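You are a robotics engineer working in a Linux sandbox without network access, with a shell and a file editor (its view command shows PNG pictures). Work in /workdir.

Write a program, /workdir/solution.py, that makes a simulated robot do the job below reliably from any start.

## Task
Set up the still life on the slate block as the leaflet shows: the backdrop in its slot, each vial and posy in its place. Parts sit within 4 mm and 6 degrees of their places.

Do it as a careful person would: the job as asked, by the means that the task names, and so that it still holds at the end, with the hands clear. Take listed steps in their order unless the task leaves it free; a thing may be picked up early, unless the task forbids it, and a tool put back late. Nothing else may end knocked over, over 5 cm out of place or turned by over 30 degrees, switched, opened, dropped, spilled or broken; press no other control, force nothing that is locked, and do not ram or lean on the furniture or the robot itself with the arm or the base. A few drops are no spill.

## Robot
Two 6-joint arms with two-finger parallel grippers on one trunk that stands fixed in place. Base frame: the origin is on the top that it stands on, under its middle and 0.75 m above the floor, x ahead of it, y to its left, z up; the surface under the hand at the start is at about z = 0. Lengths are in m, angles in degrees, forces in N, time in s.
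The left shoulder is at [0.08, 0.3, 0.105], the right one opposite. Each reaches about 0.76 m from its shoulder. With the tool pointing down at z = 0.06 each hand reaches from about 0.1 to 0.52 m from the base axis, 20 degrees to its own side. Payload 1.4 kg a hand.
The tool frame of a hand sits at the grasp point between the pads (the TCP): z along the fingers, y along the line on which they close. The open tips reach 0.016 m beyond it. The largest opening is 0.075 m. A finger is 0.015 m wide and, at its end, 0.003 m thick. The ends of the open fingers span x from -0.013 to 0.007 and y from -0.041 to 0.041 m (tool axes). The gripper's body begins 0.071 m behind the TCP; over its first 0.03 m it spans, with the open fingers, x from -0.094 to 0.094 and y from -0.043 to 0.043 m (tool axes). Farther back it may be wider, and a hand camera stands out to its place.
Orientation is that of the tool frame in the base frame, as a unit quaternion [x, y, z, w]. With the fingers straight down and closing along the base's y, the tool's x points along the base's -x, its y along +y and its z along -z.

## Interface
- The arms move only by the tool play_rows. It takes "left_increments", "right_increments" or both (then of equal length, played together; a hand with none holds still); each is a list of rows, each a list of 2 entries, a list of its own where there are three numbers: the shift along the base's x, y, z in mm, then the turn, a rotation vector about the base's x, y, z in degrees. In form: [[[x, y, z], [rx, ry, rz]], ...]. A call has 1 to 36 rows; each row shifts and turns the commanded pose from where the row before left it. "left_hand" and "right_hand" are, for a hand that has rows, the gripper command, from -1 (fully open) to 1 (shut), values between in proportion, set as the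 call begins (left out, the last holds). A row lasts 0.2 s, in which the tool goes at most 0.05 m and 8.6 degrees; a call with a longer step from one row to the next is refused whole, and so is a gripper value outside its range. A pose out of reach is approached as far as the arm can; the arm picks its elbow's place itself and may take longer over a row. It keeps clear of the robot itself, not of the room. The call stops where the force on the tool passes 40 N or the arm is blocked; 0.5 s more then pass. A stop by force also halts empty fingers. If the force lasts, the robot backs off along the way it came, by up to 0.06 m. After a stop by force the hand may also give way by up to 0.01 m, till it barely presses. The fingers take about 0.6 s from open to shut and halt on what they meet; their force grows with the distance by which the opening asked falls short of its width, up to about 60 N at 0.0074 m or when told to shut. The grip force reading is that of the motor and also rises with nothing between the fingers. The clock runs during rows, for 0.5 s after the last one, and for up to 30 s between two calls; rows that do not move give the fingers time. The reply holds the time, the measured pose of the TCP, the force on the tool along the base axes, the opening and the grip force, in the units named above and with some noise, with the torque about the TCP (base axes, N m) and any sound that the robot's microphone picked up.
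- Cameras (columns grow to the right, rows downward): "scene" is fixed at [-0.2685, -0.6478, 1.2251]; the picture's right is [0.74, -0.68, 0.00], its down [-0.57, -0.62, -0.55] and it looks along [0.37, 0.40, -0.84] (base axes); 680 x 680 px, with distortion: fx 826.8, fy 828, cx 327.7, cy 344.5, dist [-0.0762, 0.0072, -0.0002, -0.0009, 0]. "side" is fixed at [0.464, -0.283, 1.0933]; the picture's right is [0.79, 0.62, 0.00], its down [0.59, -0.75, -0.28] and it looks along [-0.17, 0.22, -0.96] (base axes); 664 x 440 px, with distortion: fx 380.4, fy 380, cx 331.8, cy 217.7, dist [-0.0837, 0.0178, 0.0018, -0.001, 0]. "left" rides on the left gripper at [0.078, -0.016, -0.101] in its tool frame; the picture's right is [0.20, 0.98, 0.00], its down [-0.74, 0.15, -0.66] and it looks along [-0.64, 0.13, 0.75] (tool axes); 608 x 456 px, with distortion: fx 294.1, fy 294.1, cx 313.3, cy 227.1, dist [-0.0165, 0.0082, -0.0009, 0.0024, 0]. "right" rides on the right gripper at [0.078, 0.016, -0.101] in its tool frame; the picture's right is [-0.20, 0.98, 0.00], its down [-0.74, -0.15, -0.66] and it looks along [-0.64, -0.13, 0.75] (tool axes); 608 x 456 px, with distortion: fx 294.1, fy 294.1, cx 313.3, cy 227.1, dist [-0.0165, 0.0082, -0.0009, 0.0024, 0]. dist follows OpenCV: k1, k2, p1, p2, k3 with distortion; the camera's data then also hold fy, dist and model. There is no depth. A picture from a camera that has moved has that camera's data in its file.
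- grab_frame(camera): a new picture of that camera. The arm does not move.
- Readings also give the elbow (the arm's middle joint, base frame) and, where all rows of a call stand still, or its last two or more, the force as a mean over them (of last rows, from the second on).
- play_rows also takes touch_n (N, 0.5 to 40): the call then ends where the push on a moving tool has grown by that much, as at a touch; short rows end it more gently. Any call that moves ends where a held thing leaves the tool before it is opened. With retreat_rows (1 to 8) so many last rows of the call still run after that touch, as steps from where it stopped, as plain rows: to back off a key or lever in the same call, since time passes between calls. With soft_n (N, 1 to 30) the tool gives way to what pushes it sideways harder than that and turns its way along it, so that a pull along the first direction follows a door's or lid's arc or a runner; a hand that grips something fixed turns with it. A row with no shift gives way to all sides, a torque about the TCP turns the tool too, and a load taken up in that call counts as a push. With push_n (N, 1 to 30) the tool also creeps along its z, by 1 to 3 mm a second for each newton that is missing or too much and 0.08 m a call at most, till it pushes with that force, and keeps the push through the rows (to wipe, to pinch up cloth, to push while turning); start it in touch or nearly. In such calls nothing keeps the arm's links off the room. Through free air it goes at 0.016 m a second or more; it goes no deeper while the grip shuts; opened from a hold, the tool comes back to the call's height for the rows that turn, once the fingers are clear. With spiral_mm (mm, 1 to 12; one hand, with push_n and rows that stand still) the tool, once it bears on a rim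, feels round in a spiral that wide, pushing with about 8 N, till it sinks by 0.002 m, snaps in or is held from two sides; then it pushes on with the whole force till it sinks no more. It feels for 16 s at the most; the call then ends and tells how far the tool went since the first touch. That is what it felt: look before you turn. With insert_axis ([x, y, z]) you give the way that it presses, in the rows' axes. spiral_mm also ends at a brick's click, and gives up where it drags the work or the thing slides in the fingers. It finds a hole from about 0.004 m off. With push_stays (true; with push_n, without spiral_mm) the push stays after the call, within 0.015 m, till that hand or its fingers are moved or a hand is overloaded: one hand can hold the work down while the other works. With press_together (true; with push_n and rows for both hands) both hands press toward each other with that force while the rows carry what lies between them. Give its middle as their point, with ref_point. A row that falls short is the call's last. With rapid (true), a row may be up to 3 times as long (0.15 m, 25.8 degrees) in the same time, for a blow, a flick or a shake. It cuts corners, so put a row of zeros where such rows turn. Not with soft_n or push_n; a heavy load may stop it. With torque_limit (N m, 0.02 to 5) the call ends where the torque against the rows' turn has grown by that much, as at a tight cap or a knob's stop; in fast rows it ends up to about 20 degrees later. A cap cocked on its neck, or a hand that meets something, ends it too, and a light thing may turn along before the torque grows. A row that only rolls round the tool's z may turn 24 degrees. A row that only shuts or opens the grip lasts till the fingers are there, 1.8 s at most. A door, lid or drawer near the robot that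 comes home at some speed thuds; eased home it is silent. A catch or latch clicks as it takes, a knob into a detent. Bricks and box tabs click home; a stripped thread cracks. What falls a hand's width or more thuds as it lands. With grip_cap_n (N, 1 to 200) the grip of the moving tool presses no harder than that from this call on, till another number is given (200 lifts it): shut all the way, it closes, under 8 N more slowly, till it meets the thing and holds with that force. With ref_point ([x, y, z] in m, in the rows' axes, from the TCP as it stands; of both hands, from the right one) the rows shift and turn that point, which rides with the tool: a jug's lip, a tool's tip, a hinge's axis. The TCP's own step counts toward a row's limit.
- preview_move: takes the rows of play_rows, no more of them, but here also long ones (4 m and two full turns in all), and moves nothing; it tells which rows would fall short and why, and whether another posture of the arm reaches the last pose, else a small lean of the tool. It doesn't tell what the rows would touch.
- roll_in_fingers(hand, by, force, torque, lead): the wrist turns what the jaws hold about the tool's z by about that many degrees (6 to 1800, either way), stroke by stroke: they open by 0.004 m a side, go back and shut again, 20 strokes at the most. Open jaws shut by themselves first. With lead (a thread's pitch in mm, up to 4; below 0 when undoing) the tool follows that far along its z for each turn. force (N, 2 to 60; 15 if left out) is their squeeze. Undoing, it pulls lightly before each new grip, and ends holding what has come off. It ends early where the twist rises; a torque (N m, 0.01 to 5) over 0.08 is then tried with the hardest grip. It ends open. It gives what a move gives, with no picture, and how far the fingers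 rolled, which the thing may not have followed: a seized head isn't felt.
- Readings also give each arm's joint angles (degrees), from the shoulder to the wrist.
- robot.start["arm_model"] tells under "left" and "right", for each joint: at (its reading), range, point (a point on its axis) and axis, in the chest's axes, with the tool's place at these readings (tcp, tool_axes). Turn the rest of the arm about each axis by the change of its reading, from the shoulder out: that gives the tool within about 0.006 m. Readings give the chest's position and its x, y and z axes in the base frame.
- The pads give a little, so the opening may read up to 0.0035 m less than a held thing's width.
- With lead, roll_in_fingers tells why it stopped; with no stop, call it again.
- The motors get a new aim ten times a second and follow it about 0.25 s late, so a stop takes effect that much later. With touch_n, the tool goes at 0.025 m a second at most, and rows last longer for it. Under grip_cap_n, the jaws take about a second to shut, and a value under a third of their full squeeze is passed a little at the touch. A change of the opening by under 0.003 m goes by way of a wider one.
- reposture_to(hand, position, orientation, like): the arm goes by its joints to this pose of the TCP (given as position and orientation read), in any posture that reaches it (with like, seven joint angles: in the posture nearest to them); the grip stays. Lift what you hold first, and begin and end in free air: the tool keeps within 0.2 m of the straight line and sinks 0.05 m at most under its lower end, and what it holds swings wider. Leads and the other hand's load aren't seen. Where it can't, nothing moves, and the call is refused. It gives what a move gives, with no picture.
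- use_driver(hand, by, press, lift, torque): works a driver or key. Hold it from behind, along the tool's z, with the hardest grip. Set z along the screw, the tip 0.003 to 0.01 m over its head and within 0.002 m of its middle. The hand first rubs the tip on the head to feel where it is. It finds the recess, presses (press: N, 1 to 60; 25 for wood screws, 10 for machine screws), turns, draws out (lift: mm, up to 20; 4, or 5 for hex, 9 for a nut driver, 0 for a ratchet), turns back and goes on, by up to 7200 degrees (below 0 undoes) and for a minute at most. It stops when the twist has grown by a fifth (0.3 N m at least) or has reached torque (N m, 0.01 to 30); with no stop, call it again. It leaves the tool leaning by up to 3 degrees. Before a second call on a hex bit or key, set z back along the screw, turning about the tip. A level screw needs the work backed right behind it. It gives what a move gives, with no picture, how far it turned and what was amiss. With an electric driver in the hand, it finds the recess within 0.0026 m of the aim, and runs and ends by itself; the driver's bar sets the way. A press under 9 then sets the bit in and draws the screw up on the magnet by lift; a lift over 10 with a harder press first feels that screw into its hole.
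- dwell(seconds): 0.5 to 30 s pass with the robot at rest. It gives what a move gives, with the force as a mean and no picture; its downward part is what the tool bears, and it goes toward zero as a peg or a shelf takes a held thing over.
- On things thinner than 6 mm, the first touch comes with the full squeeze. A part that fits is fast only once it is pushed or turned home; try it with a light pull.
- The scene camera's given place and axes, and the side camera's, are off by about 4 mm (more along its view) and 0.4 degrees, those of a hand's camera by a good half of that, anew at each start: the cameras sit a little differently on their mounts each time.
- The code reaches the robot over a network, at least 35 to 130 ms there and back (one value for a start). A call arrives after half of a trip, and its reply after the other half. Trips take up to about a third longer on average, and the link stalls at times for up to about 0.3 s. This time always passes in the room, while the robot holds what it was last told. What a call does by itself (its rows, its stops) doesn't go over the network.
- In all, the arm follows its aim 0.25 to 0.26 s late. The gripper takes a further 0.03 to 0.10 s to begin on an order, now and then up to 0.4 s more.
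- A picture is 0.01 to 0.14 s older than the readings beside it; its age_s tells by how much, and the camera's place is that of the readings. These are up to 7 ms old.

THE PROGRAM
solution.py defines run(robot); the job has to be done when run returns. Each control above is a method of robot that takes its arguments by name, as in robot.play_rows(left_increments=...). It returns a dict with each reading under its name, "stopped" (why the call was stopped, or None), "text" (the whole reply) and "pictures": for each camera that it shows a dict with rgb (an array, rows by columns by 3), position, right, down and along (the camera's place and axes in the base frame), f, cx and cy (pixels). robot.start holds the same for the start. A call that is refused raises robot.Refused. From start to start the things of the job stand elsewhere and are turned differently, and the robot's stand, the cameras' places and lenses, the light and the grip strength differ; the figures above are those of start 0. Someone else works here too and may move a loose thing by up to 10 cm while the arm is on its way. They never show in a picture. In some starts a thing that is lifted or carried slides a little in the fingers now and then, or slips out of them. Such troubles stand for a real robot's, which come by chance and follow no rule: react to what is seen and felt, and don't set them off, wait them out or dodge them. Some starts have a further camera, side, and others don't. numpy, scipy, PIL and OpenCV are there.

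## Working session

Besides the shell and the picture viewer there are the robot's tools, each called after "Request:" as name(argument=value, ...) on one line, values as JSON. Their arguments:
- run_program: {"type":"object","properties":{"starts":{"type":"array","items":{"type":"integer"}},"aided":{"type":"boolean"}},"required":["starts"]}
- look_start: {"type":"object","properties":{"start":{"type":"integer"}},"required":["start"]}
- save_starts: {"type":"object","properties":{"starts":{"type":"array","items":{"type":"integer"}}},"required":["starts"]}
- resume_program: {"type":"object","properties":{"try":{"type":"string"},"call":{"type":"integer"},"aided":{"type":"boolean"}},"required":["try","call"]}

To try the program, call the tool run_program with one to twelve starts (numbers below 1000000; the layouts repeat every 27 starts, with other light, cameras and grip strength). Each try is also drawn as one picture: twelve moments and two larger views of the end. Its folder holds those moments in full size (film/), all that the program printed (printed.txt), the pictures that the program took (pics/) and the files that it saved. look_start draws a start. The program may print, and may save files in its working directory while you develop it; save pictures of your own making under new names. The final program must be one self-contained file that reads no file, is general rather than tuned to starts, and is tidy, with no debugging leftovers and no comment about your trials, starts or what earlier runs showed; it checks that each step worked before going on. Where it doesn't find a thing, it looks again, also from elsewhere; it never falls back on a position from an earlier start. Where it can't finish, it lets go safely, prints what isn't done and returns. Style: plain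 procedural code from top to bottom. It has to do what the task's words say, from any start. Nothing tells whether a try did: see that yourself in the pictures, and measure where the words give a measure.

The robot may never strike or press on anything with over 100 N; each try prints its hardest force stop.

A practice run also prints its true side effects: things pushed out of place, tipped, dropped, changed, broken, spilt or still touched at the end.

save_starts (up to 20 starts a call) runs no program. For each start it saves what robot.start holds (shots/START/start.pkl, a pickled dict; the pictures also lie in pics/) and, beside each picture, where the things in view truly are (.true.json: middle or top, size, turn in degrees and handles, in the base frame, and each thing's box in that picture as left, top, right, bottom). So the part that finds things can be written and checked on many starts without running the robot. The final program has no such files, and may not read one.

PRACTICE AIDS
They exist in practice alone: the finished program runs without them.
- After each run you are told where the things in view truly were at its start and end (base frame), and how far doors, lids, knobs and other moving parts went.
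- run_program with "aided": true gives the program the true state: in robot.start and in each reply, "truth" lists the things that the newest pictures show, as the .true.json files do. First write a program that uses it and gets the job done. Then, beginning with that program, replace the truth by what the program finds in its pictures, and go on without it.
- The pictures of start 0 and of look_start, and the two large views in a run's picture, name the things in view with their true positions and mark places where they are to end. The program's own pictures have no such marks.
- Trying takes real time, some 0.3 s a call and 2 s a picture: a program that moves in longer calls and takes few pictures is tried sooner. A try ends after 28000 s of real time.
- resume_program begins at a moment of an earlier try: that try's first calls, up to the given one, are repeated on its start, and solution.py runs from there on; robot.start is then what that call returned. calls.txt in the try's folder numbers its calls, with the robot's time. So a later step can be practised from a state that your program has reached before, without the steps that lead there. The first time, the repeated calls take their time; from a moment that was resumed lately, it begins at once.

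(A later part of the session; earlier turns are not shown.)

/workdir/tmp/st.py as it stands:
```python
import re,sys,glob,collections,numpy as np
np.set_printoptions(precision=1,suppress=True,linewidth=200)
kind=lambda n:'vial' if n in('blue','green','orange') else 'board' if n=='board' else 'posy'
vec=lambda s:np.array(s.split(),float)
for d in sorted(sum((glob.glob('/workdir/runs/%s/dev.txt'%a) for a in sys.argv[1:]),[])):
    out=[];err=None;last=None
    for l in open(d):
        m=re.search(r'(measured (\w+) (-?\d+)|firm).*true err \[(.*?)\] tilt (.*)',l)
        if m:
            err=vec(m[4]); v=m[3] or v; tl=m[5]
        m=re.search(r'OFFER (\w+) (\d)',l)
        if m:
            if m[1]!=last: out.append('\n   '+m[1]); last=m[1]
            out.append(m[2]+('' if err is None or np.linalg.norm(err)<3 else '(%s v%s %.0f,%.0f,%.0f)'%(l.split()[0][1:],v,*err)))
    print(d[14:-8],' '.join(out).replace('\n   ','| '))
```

```bash
cd /workdir && cat src/d_see.py
```

```text
from c_room import *
# ---------------------------------------------------------------- what the pictures show

# Colour classes as (hue, half range, least saturation), and contrasts as weights on log red, green and blue.
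HUES = {"blue": (221, 20, 0.3), "green": (108, 28, 0.33), "orange": (19, 8, 0.55), "teal": (172, 20, 0.35),
        "pink": (346, 13, 0.42), "yellow": (45, 12, 0.645), "straw": (38, 14, 0.44), "wood": (32, 8, 0.44)}
CONTRASTS = {"dark": (-1, -1, -1), "light": (1.4, 1.4, 1.4), "pale": (-8, 0, 8), "warm": (3.3, 0, -3.3),
             "paper": (-1, 0, 5), "bluer": (-3.3, 0, 3.3), "greener": (-6, 6, 0), "redder": (5, -5, 0),
             "any": (-8, 0, 8)}
EDGE_DOUBT = {"block": 0.15, "board": 0.4, "vial": 0.25, "posy": 0.45}
GLASS = {"blue": "bluer", "green": "greener", "orange": "redder"}
FINGER_HULL = 0.001 * np.array([(3, 0, 16), (-3, 0, 16), (3, 3, 16), (-3, 3, 16), (4, 0, -60), (4, 24, -42),
                                (4, 24, -85), (-60, 0, -40), (-92, 0, -50), (-92, 24, -85)])
WORKSPACE = (-0.05, 0.8), (-0.9, 0.9)
RECENT_MAPS = {}


def feature(rgb, key):
    """A colour class (0 to 1) or a contrast (about 1 across a clear edge) of colours (n, m, 3)."""
    if key in CONTRASTS:
        return np.log(rgb + 12) @ np.array(CONTRASTS[key], np.float32)
    hue, spread, least = HUES[key]
    hsv = cv2.cvtColor(rgb.astype(np.float32) / 255, cv2.COLOR_RGB2HSV)
    return (np.clip((spread - abs((hsv[..., 0] - hue + 180) % 360 - 180)) / 4 + 0.5, 0, 1)
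            * np.clip((hsv[..., 1] - least) / 0.12 + 0.5, 0, 1) * np.clip(hsv[..., 2] / 0.08 - 1, 0, 1))


def smoothed(view):
    return cv2.GaussianBlur(view["rgb"].astype(np.float32), (0, 0), 0.7)


def feature_map(view, key):
    tag = view["number"], key
    RECENT_MAPS[tag] = RECENT_MAPS.pop(tag) if tag in RECENT_MAPS else feature(smoothed(view), key)
    if len(RECENT_MAPS) > 36:
        del RECENT_MAPS[next(iter(RECENT_MAPS))]
    return RECENT_MAPS[tag]


def corners(x, y, z):
    return np.array([(a, b, c) for a in x for b in y for c in z], float)


def mask_robot(view, joints, widths, mount):
    """Notes for each pixel how many centimetres the view is free of the robot."""
    free = np.full(view["rgb"].shape[:2], 255, np.uint8)
    balls = [np.c_[np.linspace(a, b, count), np.full(count, radius)] for a, b, radius, count in (
        ((0, 0, 0.02), (0, 0, 0.06), 0.05, 2), ((-0.01, 0, 0.11), (-0.161, 0, 0.544), 0.018, 30),
        ((-0.161, 0, 0.544), (-0.161, 0, 0.7), 0.02, 8), ((-0.113, -0.025, 0.669), (-0.113, 0.025, 0.669), 0.05, 2))]
    for hand in HANDS:
        if hand == view["name"]:
            half = widths[hand] / 2
            finger = FINGER_HULL + [0, half, 0]
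            for hull in (finger, finger * [1, -1, 1], corners((-0.09, 0.004), (-0.043, 0.043), (-0.1, -0.066)),
                         corners((-0.02, 0.004), (-half, 0.04 - half), (-0.07, -0.058))):
                outline = pixels(view, apply(inverse(mount), hull)).astype(np.int32)
                cv2.fillConvexPoly(free, cv2.convexHull(outline), 0)
        else:
            centres, radii, _, points = arm_balls(hand, joints[hand][None], widths[hand], np.zeros((0, 4)))
            balls += [np.c_[centres[0], radii], np.c_[np.linspace(points[1][0], points[2][0], 9), np.full(9, 0.042)],
                      [np.r_[FOOT[hand] + [0, 0, 0.05], 0.05]]]
    balls = np.vstack(balls)
    balls = balls[np.argsort(-np.linalg.norm(balls[:, :3] - view["pose"][:3, 3], axis=1))]
    local, beyond = apply(inverse(view["pose"]), balls[:, :3]), free.copy()
    for uv, point, radius in zip(pixels(view, local), local, balls[:, 3]):
        if point[2] > 0.5 * np.linalg.norm(point):
            size = view["f"][0] * (radius + 0.006) * np.linalg.norm(point) / point[2] ** 2
            cv2.circle(beyond, (int(uv[0]), int(uv[1])), int(size), max(100 * (np.linalg.norm(point) - radius) - 4, 0), -1)
    free[[0, -1]], free[:, [0, -1]] = 0, 0
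    view["free"] = cv2.erode(np.minimum(free, beyond), np.ones((5, 5), np.uint8))


def uncovered(view, uv, distance=2.54):
    return sample(view["free"], uv) > 100 * distance


# An outline is a list of strokes: points, outward normals, tangents, how deep the inside is, and its feature.

def stroke(a, b, normal, count, key, depth=1.0):
    share = (np.arange(count)[:, None] + 0.5) / count
    return (np.array(a) * (1 - share) + np.array(b) * share, np.tile(np.array(normal, float), (count, 1)),
            np.tile(unit(np.subtract(b, a)), (count, 1)), depth, key)


def ring(centre, radius, count, key):
    angle = np.arange(count) * 2 * np.pi / count
    normal = np.c_[np.cos(angle), np.sin(angle), 0 * angle]
    return centre + radius * normal, normal, np.cross(UP, normal), radius, key


def rectangle(centre, u, v, counts, key):
    centre, u, v = np.array(centre), np.array(u), np.array(v)
    return [stroke(centre + s * b - a, centre + s * b + a, s * unit(b), count, key, np.linalg.norm(b))
            for a, b, count in ((u, v, counts[0]), (v, u, counts[1])) for s in (-1, 1)]


def flanks(radius, low, high, count, key):
    """Both sides of a round thing that is seen from along -y."""
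    return [stroke((s * radius, 0, low), (s * radius, 0, high), (s, 0, 0), count, key, radius) for s in (-1, 1)]


def cap(z, way, key, half=0.003, count=1, y=0.0):
    return stroke((-half, y, z), (half, y, z), (0, 0, way), count, key)


def hole_rings(count, filled=()):
    return [ring(np.array([COLUMN[name] * HOLE_PITCH, HOLE_Y, BLOCK_TOP]), HOLE_RADIUS, count, "dark")
            for name in VIALS if name not in filled]


def rough_outline(name):
    kind = kind_of(name)
    if kind == "vial":
        return flanks(0.009, 0.003, VIAL_HEIGHT[name] - 0.006, 4, name) + [
            cap(-0.002, -1, name), cap(VIAL_HEIGHT[name], 1, name)]
    if kind == "posy":
        return flanks(0.017, 0.15, 0.195, 4, name) + flanks(0.005, 0.0, 0.12, 6, "straw") + [
            cap(0, -1, "straw"), cap(0.2, 1, name, 0.008, 2)]
    if kind == "block":
        return (rectangle((0, 0, BLOCK_TOP), (BLOCK_HALF[0], 0, 0), (0, BLOCK_HALF[1], 0), (5, 2), "pale") + hole_rings(4)
                + rectangle((0, SLOT_Y, BLOCK_TOP), (SLOT_HALF[0], 0, 0), (0, SLOT_HALF[1], 0), (5, 1), "dark")[:1])
    if kind == "board":
        return rectangle((0, 0, BOARD_HEIGHT / 2), (BOARD_HALF, 0, 0), (0, 0, BOARD_HEIGHT / 2), (6, 6), "pale")[1:] + [
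            stroke((s * 0.05, 0, 0), (s * 0.09, 0, 0), (0, 0, -1), 1, "pale") for s in (-1, 1)] + [
            stroke((-0.04, s * 0.032, 0.003), (0.04, s * 0.032, 0.003), (0, s * 0.8, -0.6), 3, "wood") for s in (-1, 1)]
    if kind == "leaflet":
        return rectangle((0, -0.023, 0.1325), (0.21, 0, 0), (0, 0.0735, 0.1325), (8, 6), "paper")
    if kind == "table":
        return rectangle((0, 0, 0), (TABLE_HALF[0] - 0.008, 0, 0), (0, TABLE_HALF[1] - 0.008, 0), (18, 10), "light")
    return rectangle((0, 0, 0.012), (0.013, 0, 0), (0, 0.1, 0), (1, 6), "wood")


def facing(poses, eye):
    """The turn about a round thing's own axis that has it seen from along -y."""
    local = np.einsum("...ij,...i->...j", poses[..., :3, :3], eye - poses[..., :3, 3])
    return about(2, np.arctan2(local[..., 0], -local[..., 1]))


def fine_outline(name, pose, view):
    """The edges of a thing that show in a view, in the thing's frame."""
    eye = apply(inverse(pose), view["pose"][:3, 3])
    pixel = np.linalg.norm(eye) / view["f"][0]
    if name == "block":
        return block_outline(eye, pixel, view["seated"])
    if name == "board":
        return board_outline(eye, pixel, pose[2, :3])
    if name in VIALS:
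        return vial_outline(name, eye, pixel)
    # The fingers squeeze a posy thin along its whole length.
    thin = np.linalg.norm(unit(eye[:2]) * [min(view["gripped"].get(name, 1) / 0.012, 1), 1])
    return round_outline(eye, [cap(0, -1, "warm", 0.003, 5, -0.004 * np.sign(eye[2]))], "warm",
                         [(0.005 * thin, 0.018, 0.09, 20), (0.0058 * thin, 0.007, 0.014, 3), (0.0058 * thin, 0.094, 0.115, 10)])


def block_outline(eye, pixel, seated):
    """The vials that stand in the block count as parts of it."""
    strokes = hole_rings(24, seated)
    if "board" not in seated:
        slot = max(SLOT_HALF[1], 1.1 * pixel / max(unit(eye[1:])[1], 0.3))
        strokes += rectangle((0, SLOT_Y, BLOCK_TOP), (SLOT_HALF[0], 0, 0), (0, slot, 0), (24, 2), "dark")
    for points, normal, tangent, depth, _ in rectangle((0, 0, BLOCK_TOP), (BLOCK_HALF[0], 0, 0), (0, BLOCK_HALF[1], 0), (24, 12), ""):
        side_seen = unit(eye - points.mean(0)) @ normal[0]
        if side_seen < -0.01:
            strokes.append((points, normal, tangent, depth, "dark"))
        if side_seen * BLOCK_TOP > 4.4 * pixel:
            strokes.append((points * [1, 1, 0], 0 * normal - UP, tangent, depth, "dark"))
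        if side_seen > 0.5 * np.linalg.norm(eye) and not (normal[0, 1] > 0 and "board" in seated):
            strokes.append((points, normal, tangent, depth, "any"))
    for name in VIALS:
        if name in seated:
            foot = place_of(name, np.eye(4))[:3, 3]
            strokes += [(points + foot, *rest) for points, *rest in vial_outline(name, eye - foot, pixel, BLOCK_TOP - BLOCK_FLOOR)]
    return strokes


def board_outline(eye, pixel, up):
    near, strokes = np.array([0, np.sign(eye[1]) * BOARD_THICK / 2, 0]), []
    for points, normal, tangent, depth, key in rectangle(
            (0, 0, BOARD_HEIGHT / 2), (BOARD_HALF, 0, 0), (0, 0, BOARD_HEIGHT / 2), (40, 40), "any"):
        rim_seen = unit(eye - points.mean(0)) @ normal[0]
        if rim_seen * BOARD_THICK > 1.5 * pixel and up @ normal[0] > 0.7:
            strokes += [(points - near, normal, tangent, depth, "light"), (points + near, normal, tangent, depth, "dark")]
        else:
            strokes.append((points - near * np.sign(rim_seen), normal, tangent, depth, key))
    return strokes


def vial_outline(name, eye, pixel, sunk=0.0):
    top, strokes = VIAL_HEIGHT[name] * UP, []
    steep = unit(eye - top)[2]
    points, normal, tangent, depth, _ = ring(top, RIM_RADIUS, 24, "")
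    half_rim = np.maximum(1.1 * pixel * np.hypot(normal[:, 1] / max(steep, 0.01), normal[:, 0]), RIM_HALF)
    sharp = half_rim < (0.0024 if sunk else 0.0014)
    for way, key in ((-1, "dark"), (1, "light")):
        strokes.append(((points + way * half_rim[:, None] * normal)[sharp], normal[sharp], tangent[sharp], depth, key))
    if sunk and steep > 0.93:
        return round_outline(eye, strokes, "", [])
    if not sunk and (eye[2] < 0 or top[2] * np.hypot(*unit(eye)[:2]) > 0.004 + 3 * pixel):
        points, normal, tangent, depth, key = ring(np.zeros(3), VIAL_RADIUS, 24, GLASS[name])
        front = normal[:, 1] * np.sign(eye[2]) < -0.45
        strokes.append((points[front], normal[front] - UP, tangent[front], depth, key))
    return round_outline(eye, strokes, GLASS[name], [(VIAL_RADIUS, sunk + 0.004, top[2] - 0.004, 10 if sunk else 16)])


def round_outline(eye, strokes, key, sections):
    """These strokes and the flanks of round sections, turned to face the eye."""
    away = np.hypot(eye[0], eye[1])
    for radius, low, high, count in sections:
        if away > 3 * radius:
            strokes += [(points * [np.sqrt(1 - (radius / away) ** 2), 1, 1] - [0, radius ** 2 / away, 0], *rest)
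                        for points, *rest in flanks(radius, low, high, count, key)]
    spin = facing(np.eye(4), eye).T
    return [(points @ spin, normal @ spin, tangent @ spin, *rest) for points, normal, tangent, *rest in strokes]


def match(views, name, poses, gap):
    """How well each pose's outline parts the thing's colour from its surroundings, and how much of it is in view."""
    strokes = rough_outline(name)
    count = sum(len(s[0]) for s in strokes)
    total, seen = np.zeros(len(poses)), np.zeros(len(poses))
    for view in views:
        rotation = poses[:, :3, :3]
        if name in COLUMN:
            rotation = rotation @ facing(poses, view["pose"][:3, 3])
        rotation = (np.swapaxes(rotation, 1, 2) @ view["pose"][:3, :3]).astype(np.float32)
        origin = apply(inverse(view["pose"]), poses[:, None, :3, 3]).astype(np.float32)
        for points, normal, _, depth, key in strokes:
            probes = np.vstack([points - normal * min(gap, depth), points + normal * gap]).astype(np.float32)
            uv = pixels(view, probes @ rotation + origin).reshape(len(poses), 2, -1, 2)
            value, free = sample(feature_map(view, key), uv), uncovered(view, uv).all(1)
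            total += (np.clip(value[:, 0] - value[:, 1], -0.5, 1) * free).sum(1)
            seen += free.sum(1)
    results = [(total / (seen + 0.6 * count), seen / count)]
    if name == "block":
        results += [match(views, part, place_of(part, poses), gap) for part in views[-1]["seated"] - set(POSIES)]
    return np.sum(results, 0)


def search(views, name, poses, spread, hinge=np.eye(4), gap=0.012):
    """The pose that matches best, starting from these and varying them about the hinge in ever finer steps."""
    score = np.concatenate([match(views, name, poses[k:k + 4000], gap)[0] for k in range(0, len(poses), 4000)])
    for keep in (60, 20, 6, 2, 1):
        poses = poses[np.argsort(-score)[:keep]]
        steps = RANDOM.uniform(-1, 1, (max(60, 600 // len(poses)), 6)) @ spread.T
        steps[0] = 0
        trials = poses[:, None] @ (hinge @ nudge(steps) @ inverse(hinge))
        gap, spread = max(0.7 * gap, 0.004), 0.55 * spread
        score = match(views, name, trials.reshape(-1, 4, 4), gap)[0].reshape(len(poses), -1)
        poses, score = trials[np.arange(len(poses)), score.argmax(1)], score.max(1)
    return poses[0], score[0]


def level_poses(places, yaws, z=0.0):
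    places = np.c_[places[:, :2], np.full(len(places), z)]
    return frame(about(2, np.radians(yaws))[None], places[:, None]).reshape(-1, 4, 4)


def grid(x, y, step):
    return np.stack(np.meshgrid(np.arange(*x, step), np.arange(*y, step), [0.0]), -1).reshape(-1, 3)


def coloured_places(views, key, table, z, count):
    """The spots at this height over the table that most look like the colour."""
    places = grid(*WORKSPACE, 0.006)
    places = places[on_table(table, places, 0.025)] + z * UP
    total, seen = 0.0, 0.5
    for view in views:
        uv = project(view, places)
        free = uncovered(view, uv)
        total, seen = total + sample(feature_map(view, key), uv) * free, seen + free
    return places[np.argsort(-total / seen)[:count]]


def slate_places(views):
    """The spots that are bluer and darker than most."""
    places = grid(*WORKSPACE, 0.012) + BLOCK_TOP * UP
    places = places[np.linalg.norm(places, axis=1) < 0.7]
    total, seen = 0.0, 0.5
    for view in views:
        uv = project(view, places)
        free = uncovered(view, uv)
        slate = sample(feature_map(view, "pale"), uv) + 0.3 * sample(feature_map(view, "dark"), uv)
        if free.any():
            total, seen = total + np.clip(slate - np.median(slate[free]), 0, 1.5) * free, seen + free
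    return places[np.argsort(-total / seen)[:900]]


def find_table(views):
    poses = level_poses(grid((0.0, 0.5), (-0.4, 0.4), 0.02), np.arange(-150, -29, 2.5))
    feet = np.einsum("nij,nki->nkj", poses[:, :2, :2], np.array([[0.06, 0.3], [0.06, -0.3], [0, 0]]) - poses[:, None, :2, 3])
    poses = poses[(abs(feet) < TABLE_HALF).all((1, 2))]
    return search(views, "table", poses, np.diag([0.015, 0.015, 0, 0, 0, 0.025]), gap=0.025)


def likely_poses(views, name, table):
    """Poses from which to search for a thing as it stands or lies on the table, how far to vary them, and how coarsely."""
    if name == "leaflet":
        poses = table @ level_poses(grid((-0.45, 0.45), (-0.1, 0.33), 0.02), np.arange(-30, 31, 5))
        return poses, (0.015, 0.015, 0, 0, 0, 0.06), 0.025
    if name == "block":
        return level_poses(slate_places(views), np.arange(0, 360, 8)), (0.008, 0.008, 0, 0, 0, 0.08), 0.012
    if name == "board":
        places = coloured_places(views, "wood", table, 0.015, 700)[:, None] + grid((-0.03, 0.04), (-0.03, 0.04), 0.01)
        places = 0.012 * np.unique(np.round(places.reshape(-1, 3) / 0.012), axis=0)
        return level_poses(places, np.arange(0, 180, 7.5), 0.006), (0.008, 0.008, 0, 0.01, 0, 0.08), 0.015
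    if name == "rest":
        poses = level_poses(coloured_places(views, "wood", table, 0.014, 600), np.arange(0, 180, 5))
        return poses, (0.005, 0.008, 0, 0, 0, 0.05), 0.012
    if name in VIALS:
        return level_poses(coloured_places(views, name, table, VIAL_HEIGHT[name] / 2, 400), [0]), (0.005, 0.005, 0, 0, 0, 0), 0.012
    poses = level_poses(coloured_places(views, name, table, 0.022, 120), np.arange(0, 360, 3))
    return lying(poses, 0.02, POSY_HEAD), (0, 0.005, 0.008, 0.04, 0, 0), 0.012


def find_anywhere(views, name, table):
    """The best matches for a thing, one after the other, each away from those before."""
    poses, spread, gap = likely_poses(views, name, table)
    while len(poses):
        pose = search(views, name, poses, np.diag(spread), frame(position=0.12 * UP * (name in POSIES)), gap)[0]
        yield pose
        poses = poses[np.linalg.norm((poses - pose) @ [0.05, 0, 0, 1], axis=1) > 0.06]


def find_near(views, name, old):
    """The best match for a thing that has been pushed along the table."""
    poses = old @ level_poses(grid((-0.12, 0.13), (-0.12, 0.13), 0.012), np.arange(-30, 31, 10))
    return search(views, name, poses, np.diag([0.01, 0.01, 0, 0, 0, 0.1]))


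def find_fallen(views, name, table):
    """The best matches for a vial (either way round) or a posy that lies on the bare table."""
    if name in POSIES:
        poses = level_poses(coloured_places(views, name, table, 0.022, 120), np.arange(0, 360, 3))
        poses = lying(poses, POSY_RESTING + 0.07 * POSY_SLOPE, POSY_HEAD, POSY_SLOPE)
        return [search(views, name, poses, np.diag([0, 0.005, 0.008, 0.04, 0, 0]), frame(position=0.12 * UP))[0]]
    half = VIAL_HEIGHT[name] / 2
    poses = lying(level_poses(coloured_places(views, name, table, VIAL_RADIUS, 150), np.arange(0, 180, 10)), VIAL_RADIUS, half)
    pose = search(views, name, poses, np.diag([0, 0.005, 0.005, 0.1, 0, 0]), frame(position=half * UP))[0]
    return [pose, pose @ frame(about(0, np.pi), 2 * half * UP)]


def in_sight(eye, points, blockers, within=False):
    """Which points no obstacle hides from the eye; those marked as within aren't hidden by one that they lie in."""
    clear = np.ones(np.broadcast_shapes(np.shape(eye), np.shape(points))[:-1], bool)
    for rotation, centre, half, rounding, _ in blockers:
        start, way = (eye - centre) @ rotation, (points - eye) @ rotation + 1e-12
        a, b = (-half - rounding - 0.002 - start) / way, (half + rounding + 0.002 - start) / way
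        enter, leave = np.minimum(a, b).max(-1), np.maximum(a, b).min(-1)
        clear &= (enter > leave) | (enter > 1) | (leave < 0) | (within & (leave > 1))
    return clear


def colour_shares(views, name, pose, blockers):
    """For each view that shows a vial's body or a posy's head there, how much of that has the part's colour."""
    width, heights = (0.008, (0.16, 0.175, 0.19)) if name in POSIES else (0.005, VIAL_HEIGHT[name] * np.array([0.5, 0.65, 0.8]))
    shares = []
    for view in views:
        eye = view["pose"][:3, 3]
        points = apply(pose, corners((-width, 0, width), (0,), heights) @ facing(pose, eye).T)
        uv = project(view, points)
        seen = uncovered(view, uv, np.linalg.norm(points - eye, axis=1)) & in_sight(eye, points, blockers)
        if seen.sum() > 5:
            shares.append(sample(feature_map(view, name), uv[seen]).mean())
    return np.array(shares)


def trace(view, to_camera, strokes, reach):
    """For each point of an outline, the nearest fitting edge in the picture: its pixel, its normal, seen, found."""
    points, normal, tangent = (np.vstack([s[k] for s in strokes]) for k in range(3))
    weights = np.vstack([np.tile(CONTRASTS[s[4]], (len(s[0]), 1)) for s in strokes])
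    uv = pixels(view, apply(to_camera, points))
    along = unit(pixels(view, apply(to_camera, points + 1e-4 * tangent)) - uv)
    across = np.c_[-along[:, 1], along[:, 0]]
    across *= np.where(((pixels(view, apply(to_camera, points + 1e-4 * normal)) - uv) * across).sum(1) < 0, -1, 1)[:, None]
    steps = np.arange(-reach - 1.5, reach + 1.6, 0.5)
    line = uv[:, None] + across[:, None] * steps[:, None]
    rgb = sample(smoothed(view), [line + k * along[:, None] for k in (-1, 0, 1)]).mean(0)
    slope = np.linalg.norm(rgb[:, 2:] - rgb[:, :-2], axis=2)
    before, here, after = slope[:, 1:-3], slope[:, 2:-2], slope[:, 3:-1]
    tone = np.einsum("nsc,nc->ns", np.log(rgb + 12), weights)
    contrast = np.clip(tone[:, :-6] - tone[:, 6:], 0.4 * np.concatenate([[s[4] == "any"] * len(s[0]) for s in strokes])[:, None], 1)
    merit = ((here >= before) & (here > after) & (here > 5) & (contrast > 0.15)) * contrast * np.minimum(here / 14, 1)
    merit = merit * np.exp(-(steps[3:-3] / reach) ** 2)
    pick = (np.arange(len(uv)), merit.argmax(1))
    offset = steps[3:-3][pick[1]] + 0.25 * (before - after)[pick] / np.minimum((before - 2 * here + after)[pick], -1e-6)
    seen = uncovered(view, line, np.linalg.norm(apply(to_camera, points), axis=1)[:, None]).all(1)
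    return points, uv + across * offset[:, None], across, seen, merit[pick] > 0


def fit(view, name, pose, spread, blockers, start, first_reach=6):
    """Fits a thing's outline to the edges in a view, within the spread about its expected pose; each stroke may be a little off."""
    x, prior = six_of(inverse(pose) @ start), np.linalg.inv(spread)
    to_camera, doubt = inverse(view["pose"]) @ pose, EDGE_DOUBT[kind_of(name)]
    swell_doubt = 1e-6 + 0.0005 * (name in POSIES) * view["f"][0] / np.linalg.norm(apply(to_camera, 0.08 * UP))
    swell = 0.0
    for reach in (first_reach, first_reach / 2, 2, 2):
        now = pose @ nudge(x)
        strokes = fine_outline(name, now, view)
        points, uv, across, seen, found = trace(view, to_camera @ nudge(x), strokes, reach + round(abs(swell)))
        if name in VIALS and name == view["in hand"]:  # its rim stands out in front of the fingers
            seen |= points[:, 2] > VIAL_HEIGHT[name] - 0.001
        head = [grown(solids(name, now)[1], -0.008)] if name in POSIES else []
        on_vial = (points[:, 2] > BLOCK_TOP + 0.001) & (name == "block")
        seen &= in_sight(view["pose"][:3, 3], apply(now, points), blockers + head, on_vial)
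        member = np.repeat(np.eye(len(strokes)), [len(s[0]) for s in strokes], 0)
        member = np.c_[member * np.where(on_vial, 0.45, doubt)[:, None], np.full(len(points), swell_doubt)]
        points, uv, across, member = (values[found & seen] for values in (points, uv, across, member))
        varied = to_camera @ nudge(x + 1e-6 * np.eye(7, 6))
        misses = ((pixels(view, points @ np.swapaxes(varied[:, :3, :3], 1, 2) + varied[:, None, :3, 3]) - uv) * across).sum(-1)
        miss, slopes = misses[6], (misses[:6] - misses[6]).T / 1e-6
        for softness in (0.6, 0.4, 0.3, 0.25, 0.25):
            trust = 6 / (1 + ((miss - swell) / (softness * reach)) ** 2)
            shared = member * trust[:, None]
            offsets = np.linalg.solve(member.T @ shared + np.eye(len(member.T)), shared.T)
            weight = np.diag(trust) - shared @ offsets
            information = slopes.T @ weight @ slopes
            step = np.linalg.solve(information + prior, slopes.T @ weight @ miss + prior @ x)
            x, miss = x - step, miss - slopes @ step
            swell = swell_doubt * offsets[-1] @ miss
    hits, own = int((abs(miss - swell) < 0.7 + member[:, :-1].sum(1)).sum()), block_diag(turn(x[3:]), turn(x[3:] / 2))
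    return {"pose": pose @ nudge(x), "hits": hits, "visible": int(seen.sum()), "share": hits / max(seen.sum(), 1),
            "information": own.T @ information @ own,
            "rest": own.T @ np.linalg.solve(information + 0.1 * prior, slopes.T @ weight @ miss)}
```

```bash
cd /workdir && cat src/e_plan.py; cat ed.py; cat tmp/d.sh; cat tmp/c.py
```

```text
from c_room import *
# ---------------------------------------------------------------- grips and ways

OPENING = {"board": 0.026, "vial": 0.042, "posy": 0.032}
LETTING_GO = {"board": 0.02, "vial": 0.034, "posy": 0.024}
THICKNESS = {"board": BOARD_THICK, "vial": 2 * VIAL_RADIUS, "posy": 2 * STEM_RADIUS}
ROOMY, TIGHT, HOVER = 0.014, 0.003, 0.01
BOARD_TWISTS = np.radians([0, 6, -6, 12, -12, 17, -17])  # where no grip is square to it, the board turns into the fingers
NO_LOAD = np.zeros((0, 4))


def obstacles_for(job, hand, without=(), berth=0.0):
    return body_solids(hand, job["q"][OTHER[hand]], berth) + [
        solid for name, pose in job["world"].items() if name not in without for solid in solids(name, pose)]


def gap_to_part(name, grips, balls):
    centres = balls[:, :3] @ np.swapaxes(grips[..., :3, :3], -1, -2) + grips[..., None, :3, 3]
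    return np.min([(np.linalg.norm(np.maximum(abs(centres - centre) - half, 0), axis=-1) - rounding - balls[:, 3]).min(-1)
                   for _, centre, half, rounding, _ in solids(name, np.eye(4))], 0)


def exits_of(name, grips):
    """For each grip, three shifts in the part's frame that free the open fingers, and which of them are of use."""
    back = -grips[:, :3, 2]
    ways = np.stack([back, UP + 0 * back, unit(back * [1, 1, 0] + [1e-6, 0, 0])], 1)
    lengths = np.arange(0.02, 0.125, 0.01)
    moved = shifted(grips[:, None, None], ways[:, :, None] * lengths[:, None])
    free = gap_to_part(name, moved, FINGER_BALLS) > 0.014
    unhindered = np.minimum(gap_to_part(name, moved, PALM_BALLS),
                            gap_to_part(name, moved, FINGER_BALLS + [0, OPENING[kind_of(name)] / 2, 0, 0])) > 0
    usable = (free & np.logical_and.accumulate(unhindered, -1)).any(-1)
    return ways * lengths[free.argmax(-1)][..., None], usable


def grips_of(name):
    """The tool's poses in a part's frame that hold it, and how much less each is liked."""
    kind = kind_of(name)
    if kind == "board":
        options = [(x, z, lean, 0, 0.01 * abs(x)) for x in (-0.08, -0.06, -0.03, 0, 0.03, 0.06, 0.08)
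                   for z in (0.06, 0.1, 0.14, 0.17, 0.19, 0.21) for lean in range(-110, 111, 10)]
    elif kind == "vial":
        top = VIAL_HEIGHT[name]
        options = [(0, z, lean, 0, 0.03 * z + 0.003 * (abs(lean) < 20)) for z in (top - 0.012, max(0.038, top - 0.034))
                   for lean in (-90, -75, -60, -45, -30, -15, 0, 15, 30, 45, 60)]
    else:
        options = [(0, z, lean, back, 0.03 * (0.104 - z) + 0.3 * back) for z in (0.06, 0.08, 0.104) for back in (0, 0.007)
                   for lean in (-120, -95, -80, -68, -58, -50, -42, 45, 55, 64, 72, 82, 100, 125)]
    x, z, lean, back, dislike = np.array(options).T
    grips = frame(about(1, -np.radians(lean)) @ np.diag([-1.0, 1, -1]), np.c_[x, 0 * x, z])
    grips = grips @ frame(position=np.c_[0.003 * (kind == "vial") + 0 * x, 0 * x, -back])
    camera = [0.083, 0, -0.107, 0.018]
    fingers = FINGER_BALLS + [0, THICKNESS[kind] / 2, 0, 0]
    usable = (gap_to_part(name, grips, np.vstack([PALM_BALLS, camera])) > 0.003) & (gap_to_part(name, grips, fingers) > -0.007)
    return grips[usable], dislike[usable]


def ways_in(name, grips):
    """The ways by which a held part can enter its place: poses relative to the seated part, the deepest first."""
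    if name not in POSIES:
        return [(frame(position=np.outer((0, BLOCK_TOP - BLOCK_FLOOR + HOVER), UP))[:, None], 0.0)]
    full = VIAL_HEIGHT[VIAL_OF[name]] - VIAL_FLOOR
    deep = np.clip(grips[:, 2, 3] - 0.026, 0.03, full)
    shallow = np.clip(full + grips[:, 2, 3] - 0.118, 0.034, full)
    ways = []
    for depth, lean, dislike in ((deep, 0, 0), (shallow, 0, 0.002), (shallow, -10, 0.004), (shallow, 10, 0.004)):
        depths = np.array([depth, 0.014 + 0 * deep, -HOVER + 0 * deep])
        leans = np.radians([0.3 * lean, lean, lean])[:, None]
        ways.append((frame(about(1, leans), full * UP) @ frame(position=-depths[..., None] * UP), dislike))
    return ways


def rate(job, hand, name, pose, grips, placing=False, extra=()):
    """For each grip, the most room that the hand has at a part's pose and on its way to and from there."""
    obstacles = obstacles_for(job, hand, [name]) + list(extra)
    width = (LETTING_GO if placing else OPENING)[kind_of(name)]
    spins = pose @ frame(about(2, np.radians(np.arange(0, 360, 180 if name == "board" else 6))))
    spins = spins[abs(spins[:, 2, 1]) < 0.45]
    best = [{"score": -1.0}] * len(grips)
    for steps, dislike in ways_in(name, grips) if placing else [(np.eye(4)[None, None], 0.0)]:
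        parts = np.broadcast_to(spins[None, :, None] @ steps[:, None], (len(steps), len(spins), len(grips), 4, 4))
        if not placing:
            parts = np.concatenate([parts, shifted(parts, 0.028 * UP)])
        q, room = joints_for(hand, parts @ grips)
        wanted = np.array([choice["score"] for choice in best]) < ROOMY - dislike
        spin, grip = np.nonzero((room.min(0) > 0) & wanted)
        if not len(grip):
            continue
        score = room_score(hand, q[:, spin, grip], room[:, spin, grip], obstacles, width)
        spin, grip, score = spin[score > 0], grip[score > 0], score[score > 0]
        if not len(grip):
            continue
        released = steps[0] @ grips  # a posy that is let go early sinks on between the fingers
        exits, usable = exits_of(name, released)
        usable &= (gap_to_part(name, released, np.vstack([PALM_BALLS, FINGER_BALLS + [0, width / 2, 0, 0]])) > 0)[:, None]
        away = spins[spin, None] @ shifted(released[grip, None], exits[grip] * np.reshape((0.5, 1), (2, 1, 1, 1)))
        scores = room_score(hand, *joints_for(hand, away), obstacles, width)
        scores = np.where(usable[grip], np.minimum(scores, score[:, None]), -1) - [0, 0.001, 0.001]
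        scores -= dislike + 0.01 * abs(spins[spin, 2, 1:2]) + 0.001 * (q[0, spin, grip, 4:5] ** 2)
        for g in np.unique(grip):
            k = np.flatnonzero(grip == g)[scores[grip == g].max(1).argmax()]
            if scores[k].max() > best[g]["score"]:
                best[g] = {"score": scores[k].max(), "hand": hand, "grip": grips[g], "parts": parts[:, spin[k], g],
                           "away": away[1, k, scores[k].argmax()]}
    return best


def room_score(hand, q, room, obstacles, width):
    """The least of the gaps and of the joints' room (0.2 m a radian) along the first axis; little gain once roomy."""
    gaps = np.zeros(room.shape)
    if (room > 0).any():
        gaps[room > 0] = clearance(hand, q[room > 0], obstacles, width, limit=0.03)
    least = np.minimum(gaps, 0.2 * room + TIGHT * (room > 0)).min(0)
    return np.minimum(least, 0.016 + 0.2 * least)


def scores_of(choices):
    return np.array([choice["score"] for choice in choices])


def resting_pose(name, x, y, yaw):
    if name in POSIES:
        return lying(flat_frame(x, y, yaw), POSY_RESTING, 0.105, POSY_SLOPE)
    return flat_frame(x, y, yaw)


def free_spots(job, name, count):
    """Poses on the table where a part can be put down to be taken anew, the roomiest first."""
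    poses = np.array([resting_pose(name, *spot) for spot in RANDOM.uniform((0.08, -0.6, -np.pi), (0.52, 0.3, np.pi), (8 * count, 3))])
    centres = part_balls(name)[:, :3] @ np.swapaxes(poses[:, :3, :3], 1, 2) + poses[:, None, :3, 3]
    things = [rod(foot, foot + 0.1 * UP, 0.1) for foot in (FOOT["left"], FOOT["right"], 0 * UP)] + [
        solid for other, pose in job["world"].items() if other != name for solid in solids(other, pose)]
    gaps = np.min([np.linalg.norm(np.maximum(abs((centres - centre) @ rotation) - half, 0), axis=-1).min(1) - rounding
                   for rotation, centre, half, rounding, _ in things], 0)
    gaps[~on_table(job["world"]["table"], centres, 0.07).all(1)] = 0
    order = np.argsort(-np.minimum(gaps, 0.06), kind="stable")
    return poses[order[gaps[order] > 0.03][:count]]


def plan_transfer(job, name):
    """How to take a part, and where to put it down first if that grip cannot bring it to its place."""
    grips, dislike = grips_of(name)
    for _, grip in job["held"].values():
        grips, dislike = np.concatenate([grip[None], grips]), np.r_[0, dislike]
    dislike = np.tile(dislike, 2)
    goal = place_of(name, job["world"]["block"])
    for twist in BOARD_TWISTS if name == "board" and not job["held"] else (0,):
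        twisted = frame(about(2, twist) @ grips[:, :3, :3], grips[:, :3, 3])
        picks = [choice for hand in HANDS for choice in rate(job, hand, name, job["world"][name], twisted)]
        if scores_of(picks).max() > 2 * TIGHT:
            break
    taking = (scores_of(picks) - dislike * 0.5) * RANDOM.uniform(0.85 ** job["mishaps"], 1, len(picks))
    for hand in job["held"]:
        taking = np.where(np.arange(len(picks)) == HANDS.index(hand) * len(grips), ROOMY, -1.0)
    placing = np.concatenate([scores_of(rate(job, hand, name, goal, grips, True)) for hand in HANDS]) - dislike
    direct = np.minimum(taking, placing)
    score, pick, spot = direct.max(), picks[direct.argmax()], None
    hope = min(taking.max(), placing.max(), ROOMY)
    if score < 0.7 * hope and name == "board":
        for k in np.argsort(-taking * RANDOM.uniform(0.7, 1, len(taking)))[:8]:
            if score < min(0.7 * hope, taking[k]):
                passing = min(taking[k], plan_handover(job, HANDS[k // len(grips)], name, grips[k % len(grips)])["score"])
                if passing > score:
                    score, pick = passing, picks[k]
    elif score < 0.7 * hope:
        useful = (np.maximum(taking, placing) > max(score, 0.4 * hope)).reshape(2, -1)
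        for pose in free_spots(job, name, 150):
            between = np.full(useful.shape, -1.0)
            for k, hand in enumerate(HANDS):
                if useful[k].any():
                    between[k, useful[k]] = scores_of(rate(job, hand, name, pose, grips[useful[k]]))
            first, second = np.minimum(taking, between.ravel()), np.minimum(placing, between.ravel())
            if min(first.max(), second.max()) > max(score, 1.25 * direct.max()) + 0.001:
                score, pick, spot = min(first.max(), second.max()), picks[first.argmax()], pose
            if score > 0.85 * hope:
                break
    return score, pick, spot


def next_part(job, names):
    """Which of these parts to set first, so that the tightest of them has the most room."""
    block, room = job["world"]["block"], {}
    for name in names:
        grips = grips_of(name)[0]
        others = [other for other in names if other != name]
        room[name] = max(scores_of(rate(job, hand, name, job["world"][name], grips)).max() for hand in HANDS)
        for count in range(len(others), -1, -1):
            for earlier in itertools.combinations(others, count):
                extra = [solid for other in earlier for solid in solids(other, place_of(other, block))]
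                best = room.get((name, frozenset(others)), -1)
                for hand in HANDS[::-1]:
                    if best < ROOMY:
                        best = max(best, scores_of(rate(job, hand, name, place_of(name, block), grips, True, extra)).max())
                room[name, frozenset(earlier)] = best
    return max(itertools.permutations(names), key=lambda order: sorted(
        np.minimum([room[order[0]]] + [room[name, frozenset(order[:k])] for k, name in enumerate(order)], ROOMY)))[0]


def plan_handover(job, giver, name, grip, any_grip=False):
    """A pose in the air where the other hand can take the board, if possible by a grip that suits its place."""
    taker = OTHER[giver]
    grips, dislike = grips_of(name)
    parked = dict(job, q=PARKED)
    placing = scores_of(rate(parked, taker, name, place_of(name, job["world"]["block"]), grips, True)) - dislike
    own = scores_of(rate(parked, giver, name, place_of(name, job["world"]["block"]), grips, True)) - dislike
    if any_grip:
        placing = 0.5 * ROOMY - dislike
    elif placing.max() < 0.6 * min(own.max(), ROOMY):
        placing = ROOMY - dislike
    grips, placing = np.concatenate([grips, flat_frame(0, 0, np.pi) @ grips]), np.tile(placing, 2)
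    apart = np.linalg.norm(grips[:, :3, 3] - grip[:3, 3], axis=1) > 0.08
    useful = apart & (placing > 0.5 * min(placing[apart].max(), ROOMY))
    grips, placing = grips[useful], placing[useful]
    exits, usable = exits_of(name, grips)
    count, best = 60000, {"score": 0.0}
    which, way = RANDOM.integers(len(grips), size=count), RANDOM.integers(3, size=count)
    yaw, lean, tilt = RANDOM.uniform(-1, 1, (3, count)) * [[np.pi], [0.9], [0.5]]
    poses = frame(about(2, yaw) @ about(0, lean) @ about(1, tilt), RANDOM.uniform((0.15, -0.25, 0.18), (0.5, 0.25, 0.5), (count, 3)))
    poses = poses @ frame(position=-UP * BOARD_HEIGHT / 2)
    giver_exits, giver_usable = exits_of(name, grip[None])
    leave = giver_exits[0, giver_usable[0].argmax()]
    q_giver, room_giver = joints_for(giver, poses @ shifted(grip, np.outer((0, 1), leave))[:, None])
    q_taker, room_taker = joints_for(taker, poses @ np.stack([grips[which], shifted(grips[which], exits[which, way])]))
    promise = np.minimum(0.1 * np.minimum(room_giver, room_taker).min(0), placing[which]) * usable[which, way]
    promise *= 1 - 0.15 * np.hypot(lean, tilt)
    for k in np.argsort(-promise * RANDOM.uniform(0.6, 1, count))[:400]:
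        if promise[k] > best["score"]:
            there = dict(job, q={giver: q_giver[0, k], taker: q_taker[0, k]})
            gap = min(clearance(giver, q_giver[:, k], obstacles_for(there, giver, [name]), OPENING[name]).min(),
                      clearance(taker, q_taker[:, k], obstacles_for(there, taker, [name]), OPENING[name]).min(),
                      clearance(giver, q_giver[0, k], obstacles_for(parked, giver, [name]), 0, load_of(name, grip))[0])
            if min(0.6 * gap, promise[k]) > best["score"]:
                best = {"score": min(0.6 * gap, promise[k]), "hand": taker, "grip": grips[which[k]], "parts": poses[k][None],
                        "away": poses[k] @ shifted(grips[which[k]], exits[which[k], way[k]]), "leave": leave}
    return best if any_grip or best["score"] > TIGHT else plan_handover(job, giver, name, grip, True)


def load_of(name, grip):
    balls = part_balls(name)
    return np.c_[apply(inverse(grip), balls[:, :3]), balls[:, 3]]


def between(a, b, step):
    return np.linspace(a, b, int(np.linalg.norm((b - a) * JOINT_LEVER) / step) + 2)


def find_way(hand, start, goal, obstacles, width, load, margin):
    """Postures between which the arm moves clear of everything: two random trees, then short cuts."""
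    ends = np.array([start, goal])
    at_ends = clearance(hand, ends, obstacles, width, load)

    def reached(a, b):
        line = between(a, b, 0.008)
        needed = (at_ends - 0.002 + 0.12 * np.linalg.norm((line[:, None] - ends) * JOINT_LEVER, axis=2)).min(1)
        bad = np.flatnonzero(clearance(hand, line, obstacles, width, load) < np.minimum(needed, margin))
        return (b, True) if not len(bad) else (line[max(bad[0] - 2, 0)], False)

    trees = [[[start]], [[goal]]]
    for attempt in range(900):
        grown, other = trees[attempt % 2], trees[1 - attempt % 2]
        aim = grown[RANDOM.integers(len(grown))][-1] + RANDOM.normal(size=6) * RANDOM.choice((0.1, 0.3, 0.8)) * (attempt > 0)
        aim = np.clip(aim, JOINT_LOW + 0.06, JOINT_HIGH - 0.06) if attempt else start
        for tree in (grown, other):
            nearest = tree[np.linalg.norm((np.array([way[-1] for way in tree]) - aim) * JOINT_LEVER, axis=1).argmin()]
            aim, met = reached(nearest[-1], aim)
            tree.append(nearest + [aim])
        if met:
            break
    else:
        return None
    way = trees[0][-1] + trees[1][-1][-2::-1]
    for _ in range(2):
        points = [start] + [q for a, b in zip(way, way[1:]) for q in between(a, b, 0.1)[1:]]
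        way, k = [start], 0
        while k < len(points) - 1:
            k = next((j for j in range(len(points) - 1, k + 1, -1) if reached(points[k], points[j])[1]), k + 1)
            way.append(points[k])
    return way
def sub(f,*pairs):
    s=open('/workdir/src/'+f).read()
    for a,b in pairs:
        assert s.count(a)>=1,(f,a); s=s.replace(a,b)
    open('/workdir/src/'+f,'w').write(s)
def fn(f,name,text):
    s=open('/workdir/src/'+f).read()+'\n\n'
    i=s.index('\ndef '+name+'(')+1; j=s.index('\n\n\n',i)+3
    s=s[:i]+(text.strip('\n')+'\n\n\n' if text.strip() else '')+s[j:]
    open('/workdir/src/'+f,'w').write(s.rstrip('\n')+'\n')
awk -v a=$2 -v b=$3 '{n=substr($1,2)+0} n>=a&&n<=b' /workdir/runs/$1/dev.txt | grep -v "bystander\|saved\|inspect" | grep -E "${4:-.}" | sed 's/ cpu[0-9]*//; s/  */ /g' | cut -c1-${5:-230}
exec(open('/workdir/an.py').read())
C=calls(sys.argv[1])
for n,k,kw,o in C:
    if int(sys.argv[2])<=n<=int(sys.argv[3]) and k=='play_rows':
        h='left' if 'left_increments' in kw else 'right'
        print(n,h[0],len(kw[h+'_increments']),{a:b for a,b in kw.items() if 'incr' not in a},o['clock'],np.array(o[h+'_position'])*1000,'F',np.array(o[h+'_contact_force']),'T',np.array(o[h+'_ft_torque']),o[h+'_width'],o[h+'_grasp_force'],[l for l in o['text'].split('\n') if l[:4] not in('left','righ','ches','cloc','trut')])
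```

```bash
cd /workdir && ls runs | tail -12; cat an.py; cat dev.py; python tmp/st.py '019*' 2>&1 | tail -30 | cut -c1-220
```

```text
018_start61
018_start62
018_start79
019_start29
019_start32
019_start36
019_start37
019_start39
019_start40
019_start42
019_start43
019_start44
import sys,os,glob; sys.path[:0]=['/workdir']
from tools import load,true_world,perr,mont,read_joints,NAMES
import re as _re
for _f in sorted(glob.glob('/workdir/src/[a-z]_*.py')): exec(compile(_re.sub(r'^from [a-z]_\w+ import \*','',open(_f).read(),flags=_re.M),_f,'exec'))
exec(open('/workdir/dev.py').read())
os.makedirs('/workdir/tmp/dry',exist_ok=True); os.chdir('/workdir/tmp/dry')
def calls(run):
    out=[]
    with open('/workdir/runs/%s/calls.pkl'%run,'rb') as f:
        while True:
            try: out.append(pickle.load(f))
            except EOFError: return out
def getjob(run,tag='end'): return restore(None,sorted(glob.glob('/workdir/runs/%s/job_*%s*.pkl'%(run,tag)))[-1])
def img(v): return np.ascontiguousarray(cv2.imread(v['dir']+'/'+v['file'])[...,::-1])
def overlay(v,name,pose,size=300,text='',bl=()):
    S=fine_outline(name,pose,v); P=np.vstack([s[0] for s in S]); uv=project(v,apply(pose,P)); im=img(v)
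    ok=(uv>0).all(1)&(uv<im.shape[1::-1]).all(1)
    if not ok.any(): return np.zeros((size,size,3),np.uint8)
    c=(uv[ok].min(0)+uv[ok].max(0))/2; r=max((uv[ok].max(0)-uv[ok].min(0)).max()*.6,15); k=size/2/r
    A=np.array([[k,0,size/2-k*c[0]],[0,k,size/2-k*c[1]]]); out=cv2.warpAffine(im,A,(size,size),flags=cv2.INTER_CUBIC)
    if 'rgb' not in v: revive(v)
    _,e,_,seen,found=trace(v,inverse(v['pose'])@pose,S,2)
    seen&=in_sight(v['pose'][:3,3],apply(pose,P),bl,(P[:,2]>.031)&(name=='block'))
    for p,q,s,f in zip(uv[ok],e[ok],seen[ok],found[ok]):
        col=(0,0,255) if not s else (0,255,0) if f and np.linalg.norm(p-q)<.9 else (255,0,0)
        cv2.circle(out,tuple(np.round((A@np.r_[p,1])*8).astype(int).tolist()),8,col,-1,cv2.LINE_AA,3)
    cv2.putText(out,text,(2,12),0,.42,(255,255,0),1); return out
import resource, pickle, time, os, traceback
np.set_printoptions(precision=2,suppress=True,linewidth=190)
DEV={'calls':0,'n':0}
def log(*a):
    with open('dev.txt','a') as f: print('[%d %.0fs cpu%.0f]'%(DEV['calls'],DEV.get('clock',0),time.process_time()),*a,file=f)
class Wrap:
    def __init__(s,r): s.r=r; s.start=r.start; s.Refused=r.Refused
    def __getattr__(s,k):
        def f(**kw):
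            out=getattr(s.r,k)(**kw); DEV['calls']+=1; DEV['clock']=out.get('clock',DEV.get('clock',0))
            if out.get('truth'): DEV['truth']=out['truth']
            with open('calls.pkl','ab') as g: pickle.dump((DEV['calls'],k,kw,{a:b for a,b in out.items() if a!='pictures'}),g)
            if out.get('stopped'): log('STOPPED',out['stopped'])
            return out
        return f
_make_view=make_view
def make_view(name,picture):
    v=_make_view(name,picture); DEV['n']+=1; os.makedirs('v',exist_ok=True)
    v['file']='v/%03d_%s.png'%(DEV['n'],name); v['call']=DEV['calls']; v['dir']=os.getcwd()
    cv2.imwrite(v['file'],np.asarray(picture['rgb'],np.uint8)[...,::-1]); return v
_mask=mask_robot
def mask_robot(view,joints,widths,mount):
    view['robot']=(dict(joints),dict(widths),mount); _mask(view,joints,widths,mount); DEV.setdefault('views',[]).append(view)
def save(job,tag):
    maps=[(v,{k:v.pop(k) for k in('rgb','free') if k in v}) for v in DEV['views']]
    pickle.dump(({k:x for k,x in job.items() if k!='robot'},STAND,JOINT_OFFSET,DEV),open('job_%03d_%s.pkl'%(DEV['calls'],tag),'wb'))
    for v,m in maps: v.update(m)
    log('saved',tag,'MB',resource.getrusage(0).ru_maxrss//1024)
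def revive(v):
    v['rgb']=cv2.imread(v['dir']+'/'+v['file'])[...,::-1].copy(); v['number']=next(VIEW_NUMBERS); _mask(v,*v['robot'])
def restore(robot,path):
    job,a,b,c=pickle.load(open(path,'rb')); STAND.update(a); JOINT_OFFSET.update(b); DEV.update(c); job['robot']=robot
    for v in job['views']: revive(v)
    if robot: take_readings(job,{k:v for k,v in robot.start.items() if k!='pictures'}) if 'left_position' in robot.start else None
    return job
_sight=sight
def sight(job,view,name):
    n=len(job.get('log',[])); r=_sight(job,view,name)
    if len(job.get('log',[]))>n:
        f=job['log'][-1][2]; f['verdict']=r
        with open('sight.txt','a') as g: print(DEV['calls'],view['file'],name,r,f['hits'],f['visible'],file=g)
    return r
MM=np.array([1e3]*3+[57.3]*3)
def mm(a,b): return np.r_[(a-b)[:3,3]*1e3,np.degrees(turn_vector(a[:3,:3]@b[:3,:3].T))].round(1)
def gs(g): return '(%d,%d,%d)'%(g[0,3]*1000,g[2,3]*1000,round(np.degrees(np.arctan2(g[0,2],-g[2,2]))))
TRUE={'slate block':'block','backdrop board':'board','short glass vial':'green','medium glass vial':'blue','tall glass vial':'orange','pink dried posy':'pink','teal dried posy':'teal','yellow dried posy':'yellow'}
def _true(name):
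    T={TRUE.get(t['name']):t for t in DEV.get('truth',[])}
    if 'block' in T: DEV['tblock']=T['block']
    if name not in T or 'tblock' not in DEV: return None
    b=DEV['tblock']; return apply(inverse(flat_frame(*b['centre'][:2],np.radians(b['yaw']))),T[name]['centre']),T[name].get('tilt')
def true_offset(name):
    t=_true(name)
    return t and '%s tilt %s'%(((t[0]-apply(place_of(name,np.eye(4)),middle_of(name)))*1000).round(1),t[1])
def true_error(job,name):
    t=_true(name)
    return t and '%s tilt %.1f/%s'%(((apply(inverse(job['world']['block'])@job['world'][name],middle_of(name))-t[0])*1000).round(1),np.degrees(np.arccos(min(1,job['world'][name][2,2]))),t[1])
019_start29 | board 1(92 v2 4,-0,-3) 0(174 v3 1,-1,-9) 1(183 v2 3,-1,-8) | blue 1 | orange 1 | green 1 | board 1 | yellow 1 | teal 1 | pink 1
019_start32 | board 1 | blue 1 | orange 1 | green 1 | yellow 1 | teal 0 0 1 | pink 1
019_start36 | board 1 | blue 1 | orange 1 | green 1 | yellow 1 | teal 1 | pink 1 1
019_start37 | board 1 | blue 1 | orange 1 | green 1 | yellow 1 | teal 0 1 | pink 1(406 v4 -1,-0,8)
019_start39 | board 1 | blue 1 | green 1 | orange 1 | yellow 1 | teal 1 | pink 1
019_start40 | board 1 | blue 1 | orange 1 | green 1 | yellow 1 | teal 1 | pink 1
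019_start42 | board 1 | blue 1 | green 1 | orange 1 | pink 1 | yellow 1 | teal 1
019_start43 | board 1(126 v3 2,1,-30) | blue 1 | orange 1 | green 1 | yellow 1 | pink 1 | teal 1
019_start44 | board 0 1 | blue 1 | green 1 | orange 1 | yellow 1 | pink 1 | teal 1
```

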